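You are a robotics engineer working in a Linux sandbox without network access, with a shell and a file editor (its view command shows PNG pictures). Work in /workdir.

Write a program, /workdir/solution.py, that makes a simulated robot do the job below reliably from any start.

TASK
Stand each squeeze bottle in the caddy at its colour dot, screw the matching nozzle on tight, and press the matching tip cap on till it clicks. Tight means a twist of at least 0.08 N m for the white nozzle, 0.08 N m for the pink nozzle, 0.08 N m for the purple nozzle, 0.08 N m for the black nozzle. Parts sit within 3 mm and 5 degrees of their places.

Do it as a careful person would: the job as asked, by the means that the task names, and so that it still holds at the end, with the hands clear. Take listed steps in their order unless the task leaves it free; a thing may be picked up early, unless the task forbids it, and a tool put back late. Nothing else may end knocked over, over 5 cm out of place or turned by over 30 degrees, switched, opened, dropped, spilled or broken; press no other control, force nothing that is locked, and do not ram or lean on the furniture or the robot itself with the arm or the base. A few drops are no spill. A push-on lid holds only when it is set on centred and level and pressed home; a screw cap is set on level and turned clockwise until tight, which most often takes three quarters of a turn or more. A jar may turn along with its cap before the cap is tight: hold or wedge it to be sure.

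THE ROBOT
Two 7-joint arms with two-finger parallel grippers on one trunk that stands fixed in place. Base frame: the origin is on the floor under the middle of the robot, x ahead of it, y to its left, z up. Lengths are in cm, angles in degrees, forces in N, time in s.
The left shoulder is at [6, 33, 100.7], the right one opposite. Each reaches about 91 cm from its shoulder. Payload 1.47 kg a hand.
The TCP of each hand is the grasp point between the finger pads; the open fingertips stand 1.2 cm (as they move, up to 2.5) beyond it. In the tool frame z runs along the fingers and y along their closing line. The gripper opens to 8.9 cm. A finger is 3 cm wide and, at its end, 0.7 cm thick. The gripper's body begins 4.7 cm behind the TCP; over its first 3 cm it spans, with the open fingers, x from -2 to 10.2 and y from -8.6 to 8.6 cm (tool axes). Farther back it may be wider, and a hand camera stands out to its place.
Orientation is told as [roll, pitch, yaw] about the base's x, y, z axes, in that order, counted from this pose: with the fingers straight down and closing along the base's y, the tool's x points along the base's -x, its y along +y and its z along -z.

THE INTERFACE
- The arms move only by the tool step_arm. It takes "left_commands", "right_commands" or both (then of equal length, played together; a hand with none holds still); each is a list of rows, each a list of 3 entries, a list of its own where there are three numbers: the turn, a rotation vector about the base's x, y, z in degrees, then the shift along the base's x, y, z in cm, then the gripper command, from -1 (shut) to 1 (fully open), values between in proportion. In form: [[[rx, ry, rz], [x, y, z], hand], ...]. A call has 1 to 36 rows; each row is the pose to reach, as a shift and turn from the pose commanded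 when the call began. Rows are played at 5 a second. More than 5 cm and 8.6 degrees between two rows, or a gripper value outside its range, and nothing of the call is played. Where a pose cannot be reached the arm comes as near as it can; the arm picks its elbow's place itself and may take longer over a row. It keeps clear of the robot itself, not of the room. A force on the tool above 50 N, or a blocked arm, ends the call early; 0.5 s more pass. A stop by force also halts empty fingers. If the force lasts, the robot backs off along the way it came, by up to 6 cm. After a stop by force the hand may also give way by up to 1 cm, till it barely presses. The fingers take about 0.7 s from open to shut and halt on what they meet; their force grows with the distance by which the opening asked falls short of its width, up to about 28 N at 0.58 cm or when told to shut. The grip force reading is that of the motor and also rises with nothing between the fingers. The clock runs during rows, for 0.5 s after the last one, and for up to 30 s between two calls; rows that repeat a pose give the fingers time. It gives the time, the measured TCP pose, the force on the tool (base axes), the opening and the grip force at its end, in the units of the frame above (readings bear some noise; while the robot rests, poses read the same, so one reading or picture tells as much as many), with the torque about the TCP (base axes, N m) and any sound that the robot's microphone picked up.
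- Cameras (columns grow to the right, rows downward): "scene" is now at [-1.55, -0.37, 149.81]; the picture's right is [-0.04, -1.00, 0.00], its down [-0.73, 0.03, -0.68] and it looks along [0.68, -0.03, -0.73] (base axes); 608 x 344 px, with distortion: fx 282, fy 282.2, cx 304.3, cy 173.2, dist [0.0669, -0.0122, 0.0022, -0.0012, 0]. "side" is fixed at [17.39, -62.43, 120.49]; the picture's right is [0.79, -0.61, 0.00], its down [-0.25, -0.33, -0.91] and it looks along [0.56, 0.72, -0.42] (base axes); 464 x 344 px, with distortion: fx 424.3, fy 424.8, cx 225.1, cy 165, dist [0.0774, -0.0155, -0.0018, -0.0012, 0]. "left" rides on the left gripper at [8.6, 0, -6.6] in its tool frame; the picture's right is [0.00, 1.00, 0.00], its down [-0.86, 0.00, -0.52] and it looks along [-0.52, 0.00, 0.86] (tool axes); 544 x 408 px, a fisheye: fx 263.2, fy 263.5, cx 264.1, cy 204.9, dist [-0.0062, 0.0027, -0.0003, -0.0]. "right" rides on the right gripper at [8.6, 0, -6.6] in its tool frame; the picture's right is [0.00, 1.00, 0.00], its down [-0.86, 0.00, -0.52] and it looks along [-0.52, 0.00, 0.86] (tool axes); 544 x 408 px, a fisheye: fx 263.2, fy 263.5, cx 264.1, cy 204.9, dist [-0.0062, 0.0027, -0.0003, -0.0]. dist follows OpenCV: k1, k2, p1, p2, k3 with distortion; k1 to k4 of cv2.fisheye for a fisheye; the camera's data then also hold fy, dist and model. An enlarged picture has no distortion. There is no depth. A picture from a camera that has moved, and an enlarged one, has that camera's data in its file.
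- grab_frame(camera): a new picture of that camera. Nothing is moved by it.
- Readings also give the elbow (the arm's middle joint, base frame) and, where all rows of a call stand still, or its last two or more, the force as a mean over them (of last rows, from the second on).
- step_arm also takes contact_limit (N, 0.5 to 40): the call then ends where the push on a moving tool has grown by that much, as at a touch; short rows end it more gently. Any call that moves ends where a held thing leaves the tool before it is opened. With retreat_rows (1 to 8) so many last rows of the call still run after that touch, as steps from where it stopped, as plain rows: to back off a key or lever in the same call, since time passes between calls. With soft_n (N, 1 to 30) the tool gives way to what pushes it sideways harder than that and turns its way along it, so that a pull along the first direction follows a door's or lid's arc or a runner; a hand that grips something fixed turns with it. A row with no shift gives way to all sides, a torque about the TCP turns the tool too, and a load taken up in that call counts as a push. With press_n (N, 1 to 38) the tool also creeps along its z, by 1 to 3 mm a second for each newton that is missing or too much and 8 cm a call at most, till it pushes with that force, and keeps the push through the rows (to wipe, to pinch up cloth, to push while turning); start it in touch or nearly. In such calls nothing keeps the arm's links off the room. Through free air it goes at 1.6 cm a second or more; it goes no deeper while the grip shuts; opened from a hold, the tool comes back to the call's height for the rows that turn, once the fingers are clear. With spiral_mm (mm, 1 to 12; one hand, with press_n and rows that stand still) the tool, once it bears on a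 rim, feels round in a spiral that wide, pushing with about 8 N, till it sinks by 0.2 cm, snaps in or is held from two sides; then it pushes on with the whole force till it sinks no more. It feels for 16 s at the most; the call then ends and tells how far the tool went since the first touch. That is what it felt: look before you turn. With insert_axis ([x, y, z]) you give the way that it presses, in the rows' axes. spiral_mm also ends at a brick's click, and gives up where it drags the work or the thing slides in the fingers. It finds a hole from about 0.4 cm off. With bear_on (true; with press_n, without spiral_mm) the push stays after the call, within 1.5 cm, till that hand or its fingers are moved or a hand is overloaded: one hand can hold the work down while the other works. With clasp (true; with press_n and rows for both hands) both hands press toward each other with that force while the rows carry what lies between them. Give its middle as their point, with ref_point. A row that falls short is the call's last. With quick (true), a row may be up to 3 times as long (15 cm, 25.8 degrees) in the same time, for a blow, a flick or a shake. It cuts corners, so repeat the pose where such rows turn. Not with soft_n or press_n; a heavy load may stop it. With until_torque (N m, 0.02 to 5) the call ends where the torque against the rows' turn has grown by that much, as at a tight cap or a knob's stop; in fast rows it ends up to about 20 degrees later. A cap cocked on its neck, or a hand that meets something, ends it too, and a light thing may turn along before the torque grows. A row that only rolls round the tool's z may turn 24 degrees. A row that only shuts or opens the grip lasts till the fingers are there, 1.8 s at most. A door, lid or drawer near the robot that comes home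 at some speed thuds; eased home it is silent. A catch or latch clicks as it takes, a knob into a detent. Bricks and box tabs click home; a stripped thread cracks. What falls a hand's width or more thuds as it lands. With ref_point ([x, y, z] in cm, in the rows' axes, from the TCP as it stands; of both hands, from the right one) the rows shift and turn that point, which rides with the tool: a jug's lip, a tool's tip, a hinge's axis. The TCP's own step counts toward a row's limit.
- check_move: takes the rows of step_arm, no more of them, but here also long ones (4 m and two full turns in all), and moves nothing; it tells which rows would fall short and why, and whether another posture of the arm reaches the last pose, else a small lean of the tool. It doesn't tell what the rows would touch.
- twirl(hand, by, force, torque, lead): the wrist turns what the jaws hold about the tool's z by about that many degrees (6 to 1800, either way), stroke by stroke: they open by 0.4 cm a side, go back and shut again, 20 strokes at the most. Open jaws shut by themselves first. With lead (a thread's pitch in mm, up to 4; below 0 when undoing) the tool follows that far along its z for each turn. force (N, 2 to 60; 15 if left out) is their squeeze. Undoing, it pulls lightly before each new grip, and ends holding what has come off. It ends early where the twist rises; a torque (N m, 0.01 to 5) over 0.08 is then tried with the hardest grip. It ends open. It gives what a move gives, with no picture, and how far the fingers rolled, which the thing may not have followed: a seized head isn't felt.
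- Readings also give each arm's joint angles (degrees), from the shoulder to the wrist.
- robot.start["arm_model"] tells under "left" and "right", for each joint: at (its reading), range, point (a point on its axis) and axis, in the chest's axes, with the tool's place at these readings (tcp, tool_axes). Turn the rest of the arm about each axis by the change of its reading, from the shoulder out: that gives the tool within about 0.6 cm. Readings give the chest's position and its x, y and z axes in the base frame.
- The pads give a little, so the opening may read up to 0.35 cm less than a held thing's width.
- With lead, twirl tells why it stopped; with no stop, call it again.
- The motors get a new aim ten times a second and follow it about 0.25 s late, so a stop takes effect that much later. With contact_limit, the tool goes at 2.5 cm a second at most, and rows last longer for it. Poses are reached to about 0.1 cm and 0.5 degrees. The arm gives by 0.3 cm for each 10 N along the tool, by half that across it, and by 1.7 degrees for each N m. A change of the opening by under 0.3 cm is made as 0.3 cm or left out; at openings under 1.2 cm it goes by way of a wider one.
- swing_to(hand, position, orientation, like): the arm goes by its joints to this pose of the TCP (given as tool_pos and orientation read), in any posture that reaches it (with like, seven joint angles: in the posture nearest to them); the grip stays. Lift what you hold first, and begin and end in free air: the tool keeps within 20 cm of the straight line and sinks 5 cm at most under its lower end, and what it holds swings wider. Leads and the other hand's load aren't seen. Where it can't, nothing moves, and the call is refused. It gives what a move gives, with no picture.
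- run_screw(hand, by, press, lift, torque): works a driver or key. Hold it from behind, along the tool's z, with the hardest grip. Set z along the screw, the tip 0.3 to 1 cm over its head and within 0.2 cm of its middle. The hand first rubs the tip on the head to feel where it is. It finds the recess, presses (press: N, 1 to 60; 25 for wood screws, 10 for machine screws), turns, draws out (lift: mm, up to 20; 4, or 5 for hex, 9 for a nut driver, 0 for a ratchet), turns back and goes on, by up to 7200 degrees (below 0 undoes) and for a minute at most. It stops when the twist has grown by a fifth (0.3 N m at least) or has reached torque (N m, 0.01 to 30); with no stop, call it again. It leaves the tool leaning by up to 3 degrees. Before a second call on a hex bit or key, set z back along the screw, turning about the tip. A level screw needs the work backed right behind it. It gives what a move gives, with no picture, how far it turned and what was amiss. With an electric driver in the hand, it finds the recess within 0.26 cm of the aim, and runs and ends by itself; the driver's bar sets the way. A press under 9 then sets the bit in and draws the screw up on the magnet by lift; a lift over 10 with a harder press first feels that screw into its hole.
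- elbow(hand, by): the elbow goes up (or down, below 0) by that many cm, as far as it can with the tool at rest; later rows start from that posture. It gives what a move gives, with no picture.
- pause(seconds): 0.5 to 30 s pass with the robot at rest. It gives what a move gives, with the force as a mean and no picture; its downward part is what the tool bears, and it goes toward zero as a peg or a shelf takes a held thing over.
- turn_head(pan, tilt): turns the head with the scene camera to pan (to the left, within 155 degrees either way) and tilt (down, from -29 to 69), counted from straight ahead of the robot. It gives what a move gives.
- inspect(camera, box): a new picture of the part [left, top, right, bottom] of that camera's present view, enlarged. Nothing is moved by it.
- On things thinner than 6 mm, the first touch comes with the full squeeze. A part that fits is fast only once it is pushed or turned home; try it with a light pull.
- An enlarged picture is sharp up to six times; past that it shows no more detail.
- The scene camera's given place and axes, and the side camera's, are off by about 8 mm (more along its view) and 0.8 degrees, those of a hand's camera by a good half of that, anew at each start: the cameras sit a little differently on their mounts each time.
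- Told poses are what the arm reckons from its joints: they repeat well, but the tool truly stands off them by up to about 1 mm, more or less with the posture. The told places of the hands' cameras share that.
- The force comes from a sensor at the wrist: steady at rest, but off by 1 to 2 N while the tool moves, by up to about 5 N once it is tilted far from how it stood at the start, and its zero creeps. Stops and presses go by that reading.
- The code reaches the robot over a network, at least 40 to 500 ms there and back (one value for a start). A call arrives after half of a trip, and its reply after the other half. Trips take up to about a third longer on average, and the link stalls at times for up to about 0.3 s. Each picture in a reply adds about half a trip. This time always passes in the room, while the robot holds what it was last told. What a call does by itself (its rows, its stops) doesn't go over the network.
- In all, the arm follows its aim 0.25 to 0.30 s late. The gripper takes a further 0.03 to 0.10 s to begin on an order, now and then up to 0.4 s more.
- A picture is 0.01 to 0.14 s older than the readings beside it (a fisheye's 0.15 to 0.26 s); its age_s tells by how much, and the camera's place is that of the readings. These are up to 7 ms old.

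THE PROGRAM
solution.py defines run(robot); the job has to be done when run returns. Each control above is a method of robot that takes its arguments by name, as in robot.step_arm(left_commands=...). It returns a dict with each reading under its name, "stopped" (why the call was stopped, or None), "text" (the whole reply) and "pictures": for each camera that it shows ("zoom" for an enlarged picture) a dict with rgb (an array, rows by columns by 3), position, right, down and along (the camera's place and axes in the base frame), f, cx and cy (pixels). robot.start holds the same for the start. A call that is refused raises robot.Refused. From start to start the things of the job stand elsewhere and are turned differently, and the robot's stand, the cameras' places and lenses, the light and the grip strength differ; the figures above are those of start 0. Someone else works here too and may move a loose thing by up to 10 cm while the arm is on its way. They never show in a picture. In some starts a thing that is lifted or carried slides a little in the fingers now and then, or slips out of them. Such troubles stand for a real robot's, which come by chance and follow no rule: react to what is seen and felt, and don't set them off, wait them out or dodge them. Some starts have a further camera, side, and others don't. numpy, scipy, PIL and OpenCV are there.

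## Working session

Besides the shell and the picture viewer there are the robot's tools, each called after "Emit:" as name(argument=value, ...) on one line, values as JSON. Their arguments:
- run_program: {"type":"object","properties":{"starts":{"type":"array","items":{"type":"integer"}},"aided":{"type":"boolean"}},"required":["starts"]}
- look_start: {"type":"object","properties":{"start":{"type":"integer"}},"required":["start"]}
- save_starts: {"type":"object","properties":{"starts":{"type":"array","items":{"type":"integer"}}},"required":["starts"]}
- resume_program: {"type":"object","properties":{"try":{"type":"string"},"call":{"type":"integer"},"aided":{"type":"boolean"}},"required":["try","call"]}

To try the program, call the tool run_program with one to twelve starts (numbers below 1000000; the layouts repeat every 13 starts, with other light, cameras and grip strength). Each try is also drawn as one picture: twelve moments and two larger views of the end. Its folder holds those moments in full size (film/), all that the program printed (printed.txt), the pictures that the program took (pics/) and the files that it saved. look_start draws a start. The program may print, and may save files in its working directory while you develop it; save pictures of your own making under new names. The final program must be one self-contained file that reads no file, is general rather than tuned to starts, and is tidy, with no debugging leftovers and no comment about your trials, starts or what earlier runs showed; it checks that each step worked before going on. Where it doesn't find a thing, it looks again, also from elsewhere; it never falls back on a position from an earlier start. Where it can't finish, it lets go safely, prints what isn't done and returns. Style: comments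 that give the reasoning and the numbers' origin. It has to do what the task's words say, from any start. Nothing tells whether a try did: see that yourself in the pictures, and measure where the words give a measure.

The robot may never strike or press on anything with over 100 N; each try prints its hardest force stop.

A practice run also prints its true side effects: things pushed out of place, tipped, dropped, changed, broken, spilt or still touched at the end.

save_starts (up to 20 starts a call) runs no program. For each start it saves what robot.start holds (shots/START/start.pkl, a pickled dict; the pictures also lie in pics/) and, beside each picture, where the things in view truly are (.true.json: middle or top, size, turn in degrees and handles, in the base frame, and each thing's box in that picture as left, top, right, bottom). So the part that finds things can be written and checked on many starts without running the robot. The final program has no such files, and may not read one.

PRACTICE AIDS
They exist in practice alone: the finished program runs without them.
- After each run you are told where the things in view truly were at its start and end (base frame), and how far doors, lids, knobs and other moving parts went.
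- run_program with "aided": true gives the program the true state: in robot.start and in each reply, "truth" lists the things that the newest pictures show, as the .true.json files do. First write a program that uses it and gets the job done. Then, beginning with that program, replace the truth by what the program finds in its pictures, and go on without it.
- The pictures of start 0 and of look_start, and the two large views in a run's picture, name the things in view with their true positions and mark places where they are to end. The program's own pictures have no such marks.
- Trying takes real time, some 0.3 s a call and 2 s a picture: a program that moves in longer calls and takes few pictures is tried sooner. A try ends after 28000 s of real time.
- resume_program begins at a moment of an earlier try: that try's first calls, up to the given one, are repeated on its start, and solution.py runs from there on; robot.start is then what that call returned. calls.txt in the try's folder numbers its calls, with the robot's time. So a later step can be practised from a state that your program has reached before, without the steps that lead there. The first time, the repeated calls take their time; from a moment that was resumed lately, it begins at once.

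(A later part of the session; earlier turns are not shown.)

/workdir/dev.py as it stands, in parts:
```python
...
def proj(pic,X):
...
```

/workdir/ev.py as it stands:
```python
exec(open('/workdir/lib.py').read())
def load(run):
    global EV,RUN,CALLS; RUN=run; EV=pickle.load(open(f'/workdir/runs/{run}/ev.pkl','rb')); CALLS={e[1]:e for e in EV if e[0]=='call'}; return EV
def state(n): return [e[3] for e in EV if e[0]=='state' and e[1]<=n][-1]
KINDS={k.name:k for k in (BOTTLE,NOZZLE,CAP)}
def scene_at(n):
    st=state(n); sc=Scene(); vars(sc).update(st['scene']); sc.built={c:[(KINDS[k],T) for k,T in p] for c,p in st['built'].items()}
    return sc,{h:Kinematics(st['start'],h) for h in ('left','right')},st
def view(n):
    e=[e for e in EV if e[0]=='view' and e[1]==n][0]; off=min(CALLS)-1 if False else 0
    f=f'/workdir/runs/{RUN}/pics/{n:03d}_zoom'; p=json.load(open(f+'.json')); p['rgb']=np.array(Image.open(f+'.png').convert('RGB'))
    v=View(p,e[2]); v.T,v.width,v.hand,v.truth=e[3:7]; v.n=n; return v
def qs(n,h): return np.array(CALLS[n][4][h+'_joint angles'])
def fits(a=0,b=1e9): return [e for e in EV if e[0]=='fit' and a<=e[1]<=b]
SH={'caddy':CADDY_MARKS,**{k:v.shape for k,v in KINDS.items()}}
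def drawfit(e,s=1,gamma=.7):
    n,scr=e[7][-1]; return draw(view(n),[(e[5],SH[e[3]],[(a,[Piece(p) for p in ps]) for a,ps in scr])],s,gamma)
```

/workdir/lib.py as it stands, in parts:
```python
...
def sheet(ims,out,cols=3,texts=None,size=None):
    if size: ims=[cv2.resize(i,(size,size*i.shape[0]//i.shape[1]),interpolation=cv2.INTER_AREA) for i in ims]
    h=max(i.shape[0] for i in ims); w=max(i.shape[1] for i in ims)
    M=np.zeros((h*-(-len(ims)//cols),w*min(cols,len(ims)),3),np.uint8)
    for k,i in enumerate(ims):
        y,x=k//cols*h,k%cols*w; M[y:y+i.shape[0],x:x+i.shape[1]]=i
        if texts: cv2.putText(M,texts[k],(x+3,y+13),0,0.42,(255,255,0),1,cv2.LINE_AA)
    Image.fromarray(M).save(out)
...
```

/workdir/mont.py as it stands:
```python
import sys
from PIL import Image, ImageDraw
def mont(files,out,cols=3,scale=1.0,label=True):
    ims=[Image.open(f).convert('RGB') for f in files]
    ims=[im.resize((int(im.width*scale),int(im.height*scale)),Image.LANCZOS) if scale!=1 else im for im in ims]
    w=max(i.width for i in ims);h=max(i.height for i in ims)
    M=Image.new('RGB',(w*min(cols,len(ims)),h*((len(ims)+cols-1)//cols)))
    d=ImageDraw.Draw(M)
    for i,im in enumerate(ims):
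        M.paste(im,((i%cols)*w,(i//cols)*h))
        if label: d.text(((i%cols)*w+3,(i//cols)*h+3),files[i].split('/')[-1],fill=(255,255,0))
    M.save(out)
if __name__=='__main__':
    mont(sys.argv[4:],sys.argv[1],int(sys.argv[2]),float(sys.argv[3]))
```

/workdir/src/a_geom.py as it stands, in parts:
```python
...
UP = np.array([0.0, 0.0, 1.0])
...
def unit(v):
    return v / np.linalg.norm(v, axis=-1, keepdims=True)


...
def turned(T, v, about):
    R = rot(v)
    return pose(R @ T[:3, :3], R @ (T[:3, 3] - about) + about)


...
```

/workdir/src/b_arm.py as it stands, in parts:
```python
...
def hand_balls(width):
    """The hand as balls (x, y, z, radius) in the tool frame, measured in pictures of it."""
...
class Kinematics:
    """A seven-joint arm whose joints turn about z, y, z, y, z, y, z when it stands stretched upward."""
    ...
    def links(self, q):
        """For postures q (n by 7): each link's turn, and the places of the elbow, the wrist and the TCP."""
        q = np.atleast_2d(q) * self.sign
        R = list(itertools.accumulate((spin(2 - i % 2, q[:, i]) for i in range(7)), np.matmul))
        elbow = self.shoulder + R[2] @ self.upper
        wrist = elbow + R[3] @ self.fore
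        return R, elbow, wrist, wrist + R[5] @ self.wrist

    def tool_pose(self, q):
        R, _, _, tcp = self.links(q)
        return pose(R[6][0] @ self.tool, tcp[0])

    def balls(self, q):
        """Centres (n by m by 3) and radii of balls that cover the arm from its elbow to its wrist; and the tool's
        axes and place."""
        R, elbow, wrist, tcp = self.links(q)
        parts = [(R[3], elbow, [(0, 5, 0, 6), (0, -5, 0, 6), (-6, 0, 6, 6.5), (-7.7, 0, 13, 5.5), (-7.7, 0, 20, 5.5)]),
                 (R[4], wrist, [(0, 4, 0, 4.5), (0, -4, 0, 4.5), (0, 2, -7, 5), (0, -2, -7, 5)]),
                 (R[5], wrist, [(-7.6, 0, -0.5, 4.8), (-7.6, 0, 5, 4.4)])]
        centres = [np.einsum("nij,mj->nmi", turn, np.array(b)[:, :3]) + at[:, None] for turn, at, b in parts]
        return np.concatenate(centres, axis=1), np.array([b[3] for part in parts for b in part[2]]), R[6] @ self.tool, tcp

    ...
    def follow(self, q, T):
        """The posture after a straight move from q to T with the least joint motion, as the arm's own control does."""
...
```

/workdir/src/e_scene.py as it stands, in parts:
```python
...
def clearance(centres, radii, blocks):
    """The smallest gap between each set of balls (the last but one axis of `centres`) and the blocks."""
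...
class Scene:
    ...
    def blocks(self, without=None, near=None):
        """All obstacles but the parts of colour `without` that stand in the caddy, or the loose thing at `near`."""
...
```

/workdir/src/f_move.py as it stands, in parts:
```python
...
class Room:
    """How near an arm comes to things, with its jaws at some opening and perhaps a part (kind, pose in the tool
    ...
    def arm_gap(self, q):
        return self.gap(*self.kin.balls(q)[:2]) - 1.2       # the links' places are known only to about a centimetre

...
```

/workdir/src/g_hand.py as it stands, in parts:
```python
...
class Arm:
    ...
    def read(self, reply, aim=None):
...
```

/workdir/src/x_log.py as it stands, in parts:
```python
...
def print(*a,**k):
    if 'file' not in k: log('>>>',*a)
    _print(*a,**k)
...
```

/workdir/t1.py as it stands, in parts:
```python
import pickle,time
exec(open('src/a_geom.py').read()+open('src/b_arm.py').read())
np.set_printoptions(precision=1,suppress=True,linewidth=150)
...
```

```bash
cd /workdir && python - <<'E'
exec(open('/workdir/ev.py').read())
load('016_start2'); sc,kins,st=scene_at(226); k=kins['left']; B=sc.blocks(without='black')
print(k.upper,k.fore,k.wrist)
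for n in (229,319):
    c,r,R,t=k.balls(qs(n,'left')); L=k.links(qs(n,'left')); print('elbow',L[1],'wrist',L[2])
    for ci,ri in zip(c[0],r): print(ci,ri,clearance(ci[None],np.array([ri]),B))
room=Room(k,B,3.5); q=qs(228,'left'); T=k.tool_pose(q); foot=sc.built['black'][0][1][:3,3]
for a in range(10,80,10):
    q=k.follow(q,turned(T,-UP*a,foot)); print(a,q.round(),room.arm_gap(q[None]))
E
ls runs/016_start2/film
```

```text
[ 5.25  0.   29.3 ] [-7.75  0.   34.25] [-7.59 -0.   24.68]
elbow [[ 35.4   37.57 102.08]] wrist [[64.14 18.3  96.14]]
[35.39 39.05 97.3 ] 6.0 6.09197998046875
[ 35.4   36.1  106.86] 6.0 12.936315536499023
[ 43.87  37.18 101.96] 6.5 4.380997657775879
[ 49.83  33.31 100.77] 5.5 5.531949043273926
[54.53 28.36 99.24] 5.5 7.902994155883789
[67.03 21.06 96.08] 4.5 12.636554718017578
[61.24 15.54 96.2 ] 4.5 14.977945327758789
[60.88 24.64 97.64] 5.0 10.895048141479492
[57.99 21.88 97.7 ] 5.0 13.491947174072266
[ 67.44  14.97 102.14] 4.8 12.356352996826171
[70.23 11.96 98.47] 4.4 10.179334259033203
elbow [[ 35.74  34.62 101.02]] wrist [[67.26 19.6  97.39]]
[35.73 35.78 96.16] 6.0 5.815957069396973
[ 35.74  33.46 105.89] 6.0 12.611160278320312
[ 44.17  35.5  101.22] 6.5 4.098041534423828
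[ 50.69  32.52 100.5 ] 5.5 5.769852638244629
[56.14 28.25 99.48] 5.5 8.127150535583496
[69.04 22.41 95.17] 4.5 10.532379150390625
[65.48 16.79 99.61] 4.5 14.484031677246094
[62.7  25.27 97.31] 5.0 10.184669494628906
[60.92 22.46 99.53] 5.0 13.655391693115234
[ 73.63  18.79 101.49] 4.8 5.911645126342774
[75.08 14.97 97.82] 4.4 5.131776428222656
10 [  -9.   71.   58.   71. -109.   40.   72.] [8.9]
20 [ -12.   73.   60.   71. -105.   32.   58.] [7.9]
30 [-15.  77.  63.  70. -97.  27.  40.] [6.72]
40 [-18.  81.  68.  69. -87.  26.  17.] [4.36]
50 [-19.  87.  75.  67. -76.  30.  -6.] [1.93]
60 [-18.  91.  83.  62. -67.  38. -27.] [0.32]
70 [-14.  93.  89.  51. -60.  48. -45.] [0.13]
00_0s.png
01_23s.png
02_47s.png
03_68s.png
04_92s.png
05_116s.png
06_156s.png
07_201s.png
08_251s.png
09_314s.png
10_389s.png
11_474s.png
```

```bash
cd /workdir && python mont.py v/m.png 2 1.2 runs/016_start2/film/09_314s.png runs/016_start2/film/10_389s.png runs/016_start2/film/11_474s.png shots/2/pics/000_side.png; python - <<'E'
import json,glob
th={}
for f in glob.glob('/workdir/shots/2/pics/*.true.json'):
    for t in json.load(open(f))['things']: th[t['name']]=t
print([(n,t['centre'],t['size']) for n,t in th.items() if not any(k in n for k in ('nozzle','cap','squeeze'))])
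E
```

```text
[('bottle caddy', [78.8, 9.7, 75.6], [25.0, 7.5, 3.2]), ('green dosing cup', [54.2, -28.0, 76.0], [4.2, 4.2, 4.0])]
```

View /workdir/v/m.png

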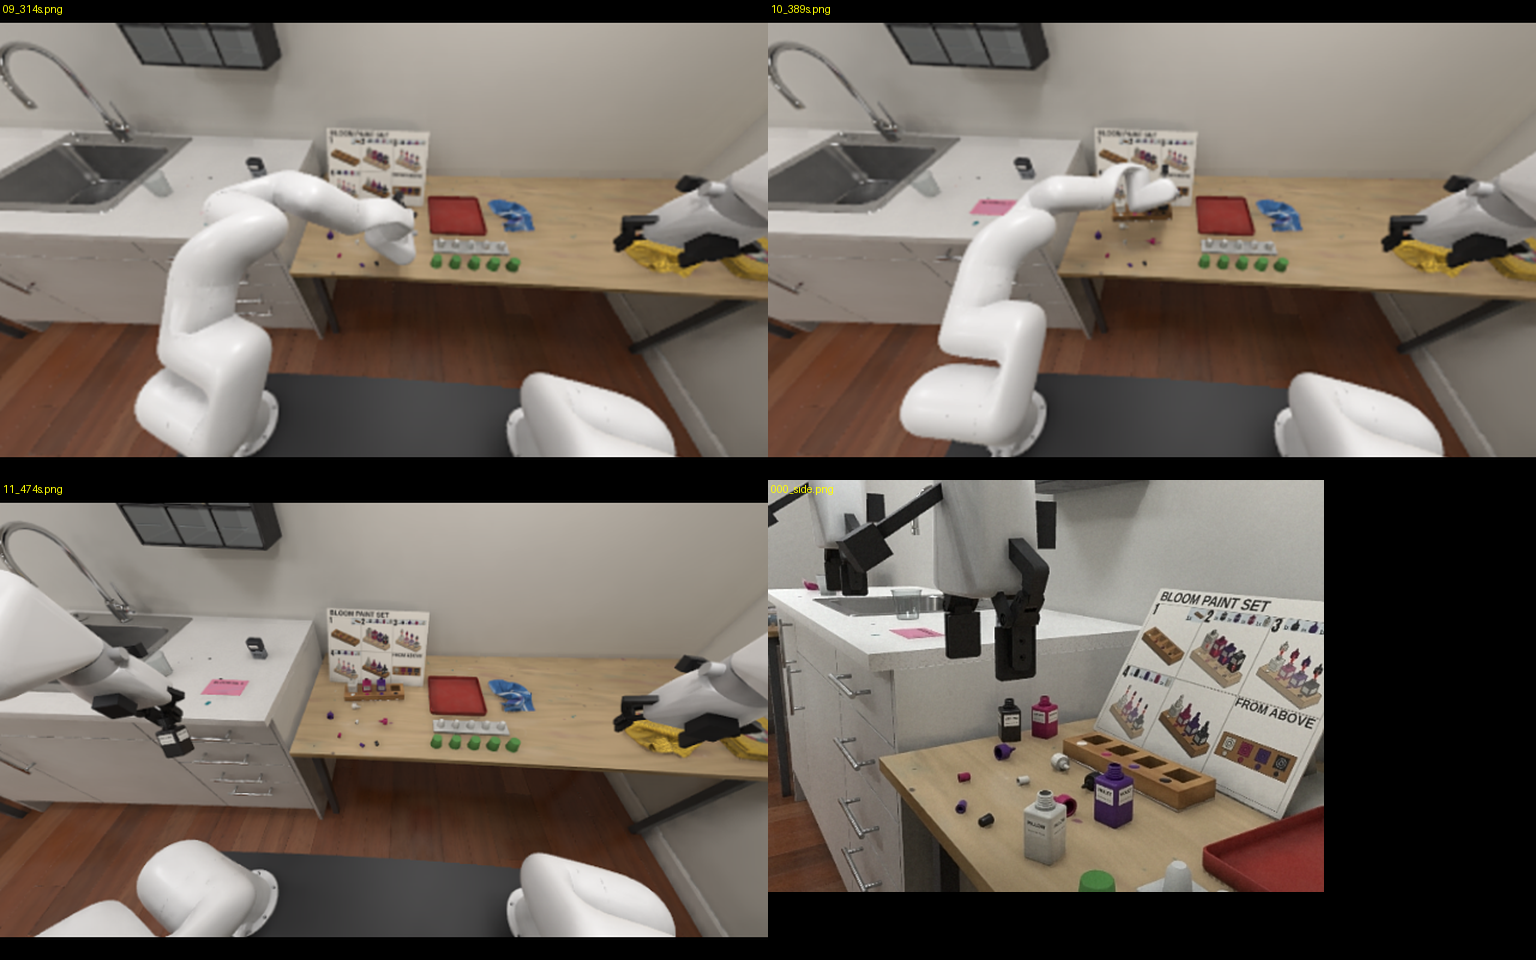

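```bash
cd /workdir && python - <<'E'
exec(open('/workdir/ev.py').read())
load('016_start2'); sc,kins,st=scene_at(226); k=kins['left']
for n in (229,247,248,265,283,301,319,320,321):
    R,e,w,t=k.links(qs(n,'left')); print(n,e[0],(np.array([46.5,39.5,91])-e[0])@R[3][0],(np.array([44,39.5,91])-e[0])@R[3][0], R[3][0][2])
E
cat dev.py | head -40; python - <<'E'
from PIL import Image
a=Image.open('/workdir/shots/2/pics/000_scene.png').crop((150,130,330,260)).resize((900,650),Image.LANCZOS); a.save('/workdir/v/m.png')
E
```

```text
229 [ 35.4   37.57 102.08] [-7.27 11.16  8.51] [-5.42 11.16  6.83] [-0.2  -0.96 -0.22]
247 [ 35.41  37.45 102.12] [-7.17 11.18  8.63] [-5.31 11.19  6.95] [-0.21 -0.95 -0.24]
248 [ 35.41  37.45 102.13] [-7.14 11.2   8.63] [-5.3  11.2   6.95] [-0.21 -0.95 -0.23]
265 [ 35.44  37.27 102.1 ] [-7.09 11.19  8.66] [-5.25 11.2   6.97] [-0.22 -0.94 -0.24]
283 [ 35.48  37.03 101.97] [-7.19 11.2   8.41] [-5.4  11.2   6.66] [-0.21 -0.95 -0.22]
301 [ 35.53  36.68 101.87] [-7.21 11.2   8.31] [-5.45 11.21  6.53] [-0.22 -0.95 -0.22]
319 [ 35.74  34.62 101.02] [-8.65 10.87  6.88] [-7.08 10.87  4.93] [-0.18 -0.97 -0.15]
320 [ 35.76  34.2  100.84] [-8.99 10.74  6.63] [-7.44 10.75  4.67] [-0.18 -0.97 -0.14]
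321 [ 35.69  35.23 101.32] [-8.17 11.09  7.19] [-6.52 11.09  5.32] [-0.2  -0.96 -0.18]
import json, numpy as np, cv2
from PIL import Image
def load(path):
    p=json.load(open(path.replace('.png','.json')))
    p={k:(np.array(v,float) if isinstance(v,list) else v) for k,v in p.items()}
    p['rgb']=np.array(Image.open(path).convert('RGB')); return p
def back(p,uv,z):
    uv=np.array(uv,float)
    d=p['along']+((uv[:,0]-p['cx'])/p['f'])[:,None]*p['right']+((uv[:,1]-p['cy'])/p['f'])[:,None]*p['down']
    return p['position']+d*((z-p['position'][2])/d[:,2])[:,None]
def proj(pic,X):
    X=np.asarray(X,float)-pic['position']
    x,y,z=X@pic['right'],X@pic['down'],X@pic['along']
    if pic.get('model')=='fisheye':
        r=np.hypot(x,y)+1e-9; th=np.arctan2(r,z); k=pic['dist']
        s=th*(1+k[0]*th**2+k[1]*th**4+k[2]*th**6+k[3]*th**8)/r
        return np.stack([pic['cx']+pic['f']*x*s,pic['cy']+pic['fy']*y*s],-1)
    x,y=x/z,y/z
    if pic.get('model')=='radial':
        k=pic['dist']; r2=np.minimum(x*x+y*y,2.5); s=1+k[0]*r2+k[1]*r2*r2
        x,y=x*s+2*k[2]*x*y+k[3]*(r2+2*x*x), y*s+k[2]*(r2+2*y*y)+2*k[3]*x*y
    return np.stack([pic['cx']+pic['f']*x,pic['cy']+pic.get('fy',pic['f'])*y],-1)
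def ortho(pic,z,x0=35,x1=115,y0=-40,y1=60,s=8,grid=True):
    xs=x1-np.arange(int((x1-x0)*s))/s; ys=y1-np.arange(int((y1-y0)*s))/s
    X=np.stack(np.broadcast_arrays(xs[:,None],ys[None,:],z),-1)
    uv=proj(pic,X).astype(np.float32)
    im=cv2.remap(pic['rgb'],uv[...,0],uv[...,1],cv2.INTER_LINEAR)
    if grid:
        for x in range(int(np.ceil(x0/10)*10),int(x1),10):
            im[int((x1-x)*s)-1,::3]=(0,255,255); cv2.putText(im,str(x),(2,int((x1-x)*s)),0,0.4,(255,255,0))
        for y in range(int(np.ceil(y0/10)*10),int(y1),10):
            im[::3,int((y1-y)*s)-1]=(0,255,255); cv2.putText(im,str(y),(int((y1-y)*s),12),0,0.4,(255,255,0))
    return im
```

View /workdir/v/m.png

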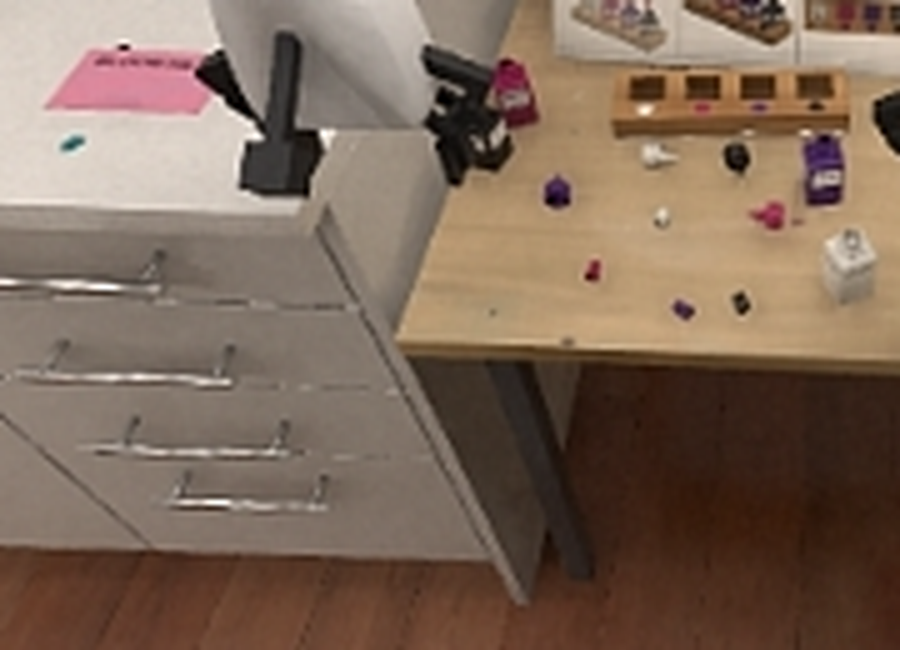

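```bash
cd /workdir && python - <<'E'
s=open('src/b_arm.py').read()
s=s.replace("[(0, 5, 0, 6), (0, -5, 0, 6), (-6, 0, 6, 6.5), (-7.7, 0, 13, 5.5), (-7.7, 0, 20, 5.5)]),",
"""[(0, 6.5, 0, 6), (0, -5, 0, 6), (-4, 6.5, 4, 5.7), (-7.7, 6, 8, 6), (-6, 0, 6, 6), (-7.7, 3, 14, 6),
                                (-7.7, 0, 20, 5.5)]),""")
open('src/b_arm.py','w').write(s)
E
cat > t11.py <<'E'
exec(open('/workdir/ev.py').read())
def over(p,k,q,w,s):
    im=cv2.resize(p['rgb'],None,fx=s,fy=s,interpolation=cv2.INTER_CUBIC).astype(float); m=np.zeros(im.shape[:2],np.uint8)
    c,r,R,t=k.balls(np.array(q)); H=hand_balls(w); C=np.vstack([c[0],H[:,:3]@R[0].T+t[0]]); r=np.r_[r,H[:,3]]
    S=unit(np.random.default_rng(0).normal(size=(300,3)))
    for ci,ri in zip(C,r):
        if (ci-p['position'])@p['along']>ri+3: cv2.fillConvexPoly(m,cv2.convexHull((dev.proj(p,ci+ri*S)*s).astype(np.int32)),1)
    im=im.astype(np.uint8).copy(); cv2.drawContours(im,cv2.findContours(m,cv2.RETR_LIST,cv2.CHAIN_APPROX_NONE)[0],-1,(255,0,0),1); return im
ims=[]
load('016_start2'); sc,kins,st=scene_at(226)
p=dev.load('shots/2/pics/000_scene.png'); print(Image.open('runs/016_start2/film/09_314s.png').size)
for f,t in (('09_314s',314),('10_389s',389)):
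    n=min((n for n in CALLS if 't' in CALLS[n][4]),key=lambda n:abs(CALLS[n][4]['t']-t)); print(n,CALLS[n][4]['t'])
for s in (0,1,4,7):
    st=pickle.load(open(f'shots/{s}/start.pkl','rb')); p=dev.load(f'shots/{s}/pics/000_scene.png')
    for h in ('left','right'): p['rgb']=over(p,Kinematics(st,h),st[h+'_joint angles'],8.9,1)
    ims.append(p['rgb'])
sheet(ims,'v/m.png',2)
E
python t11.py
```

```text
(640, 400)
219 313.8
281 388.8
```

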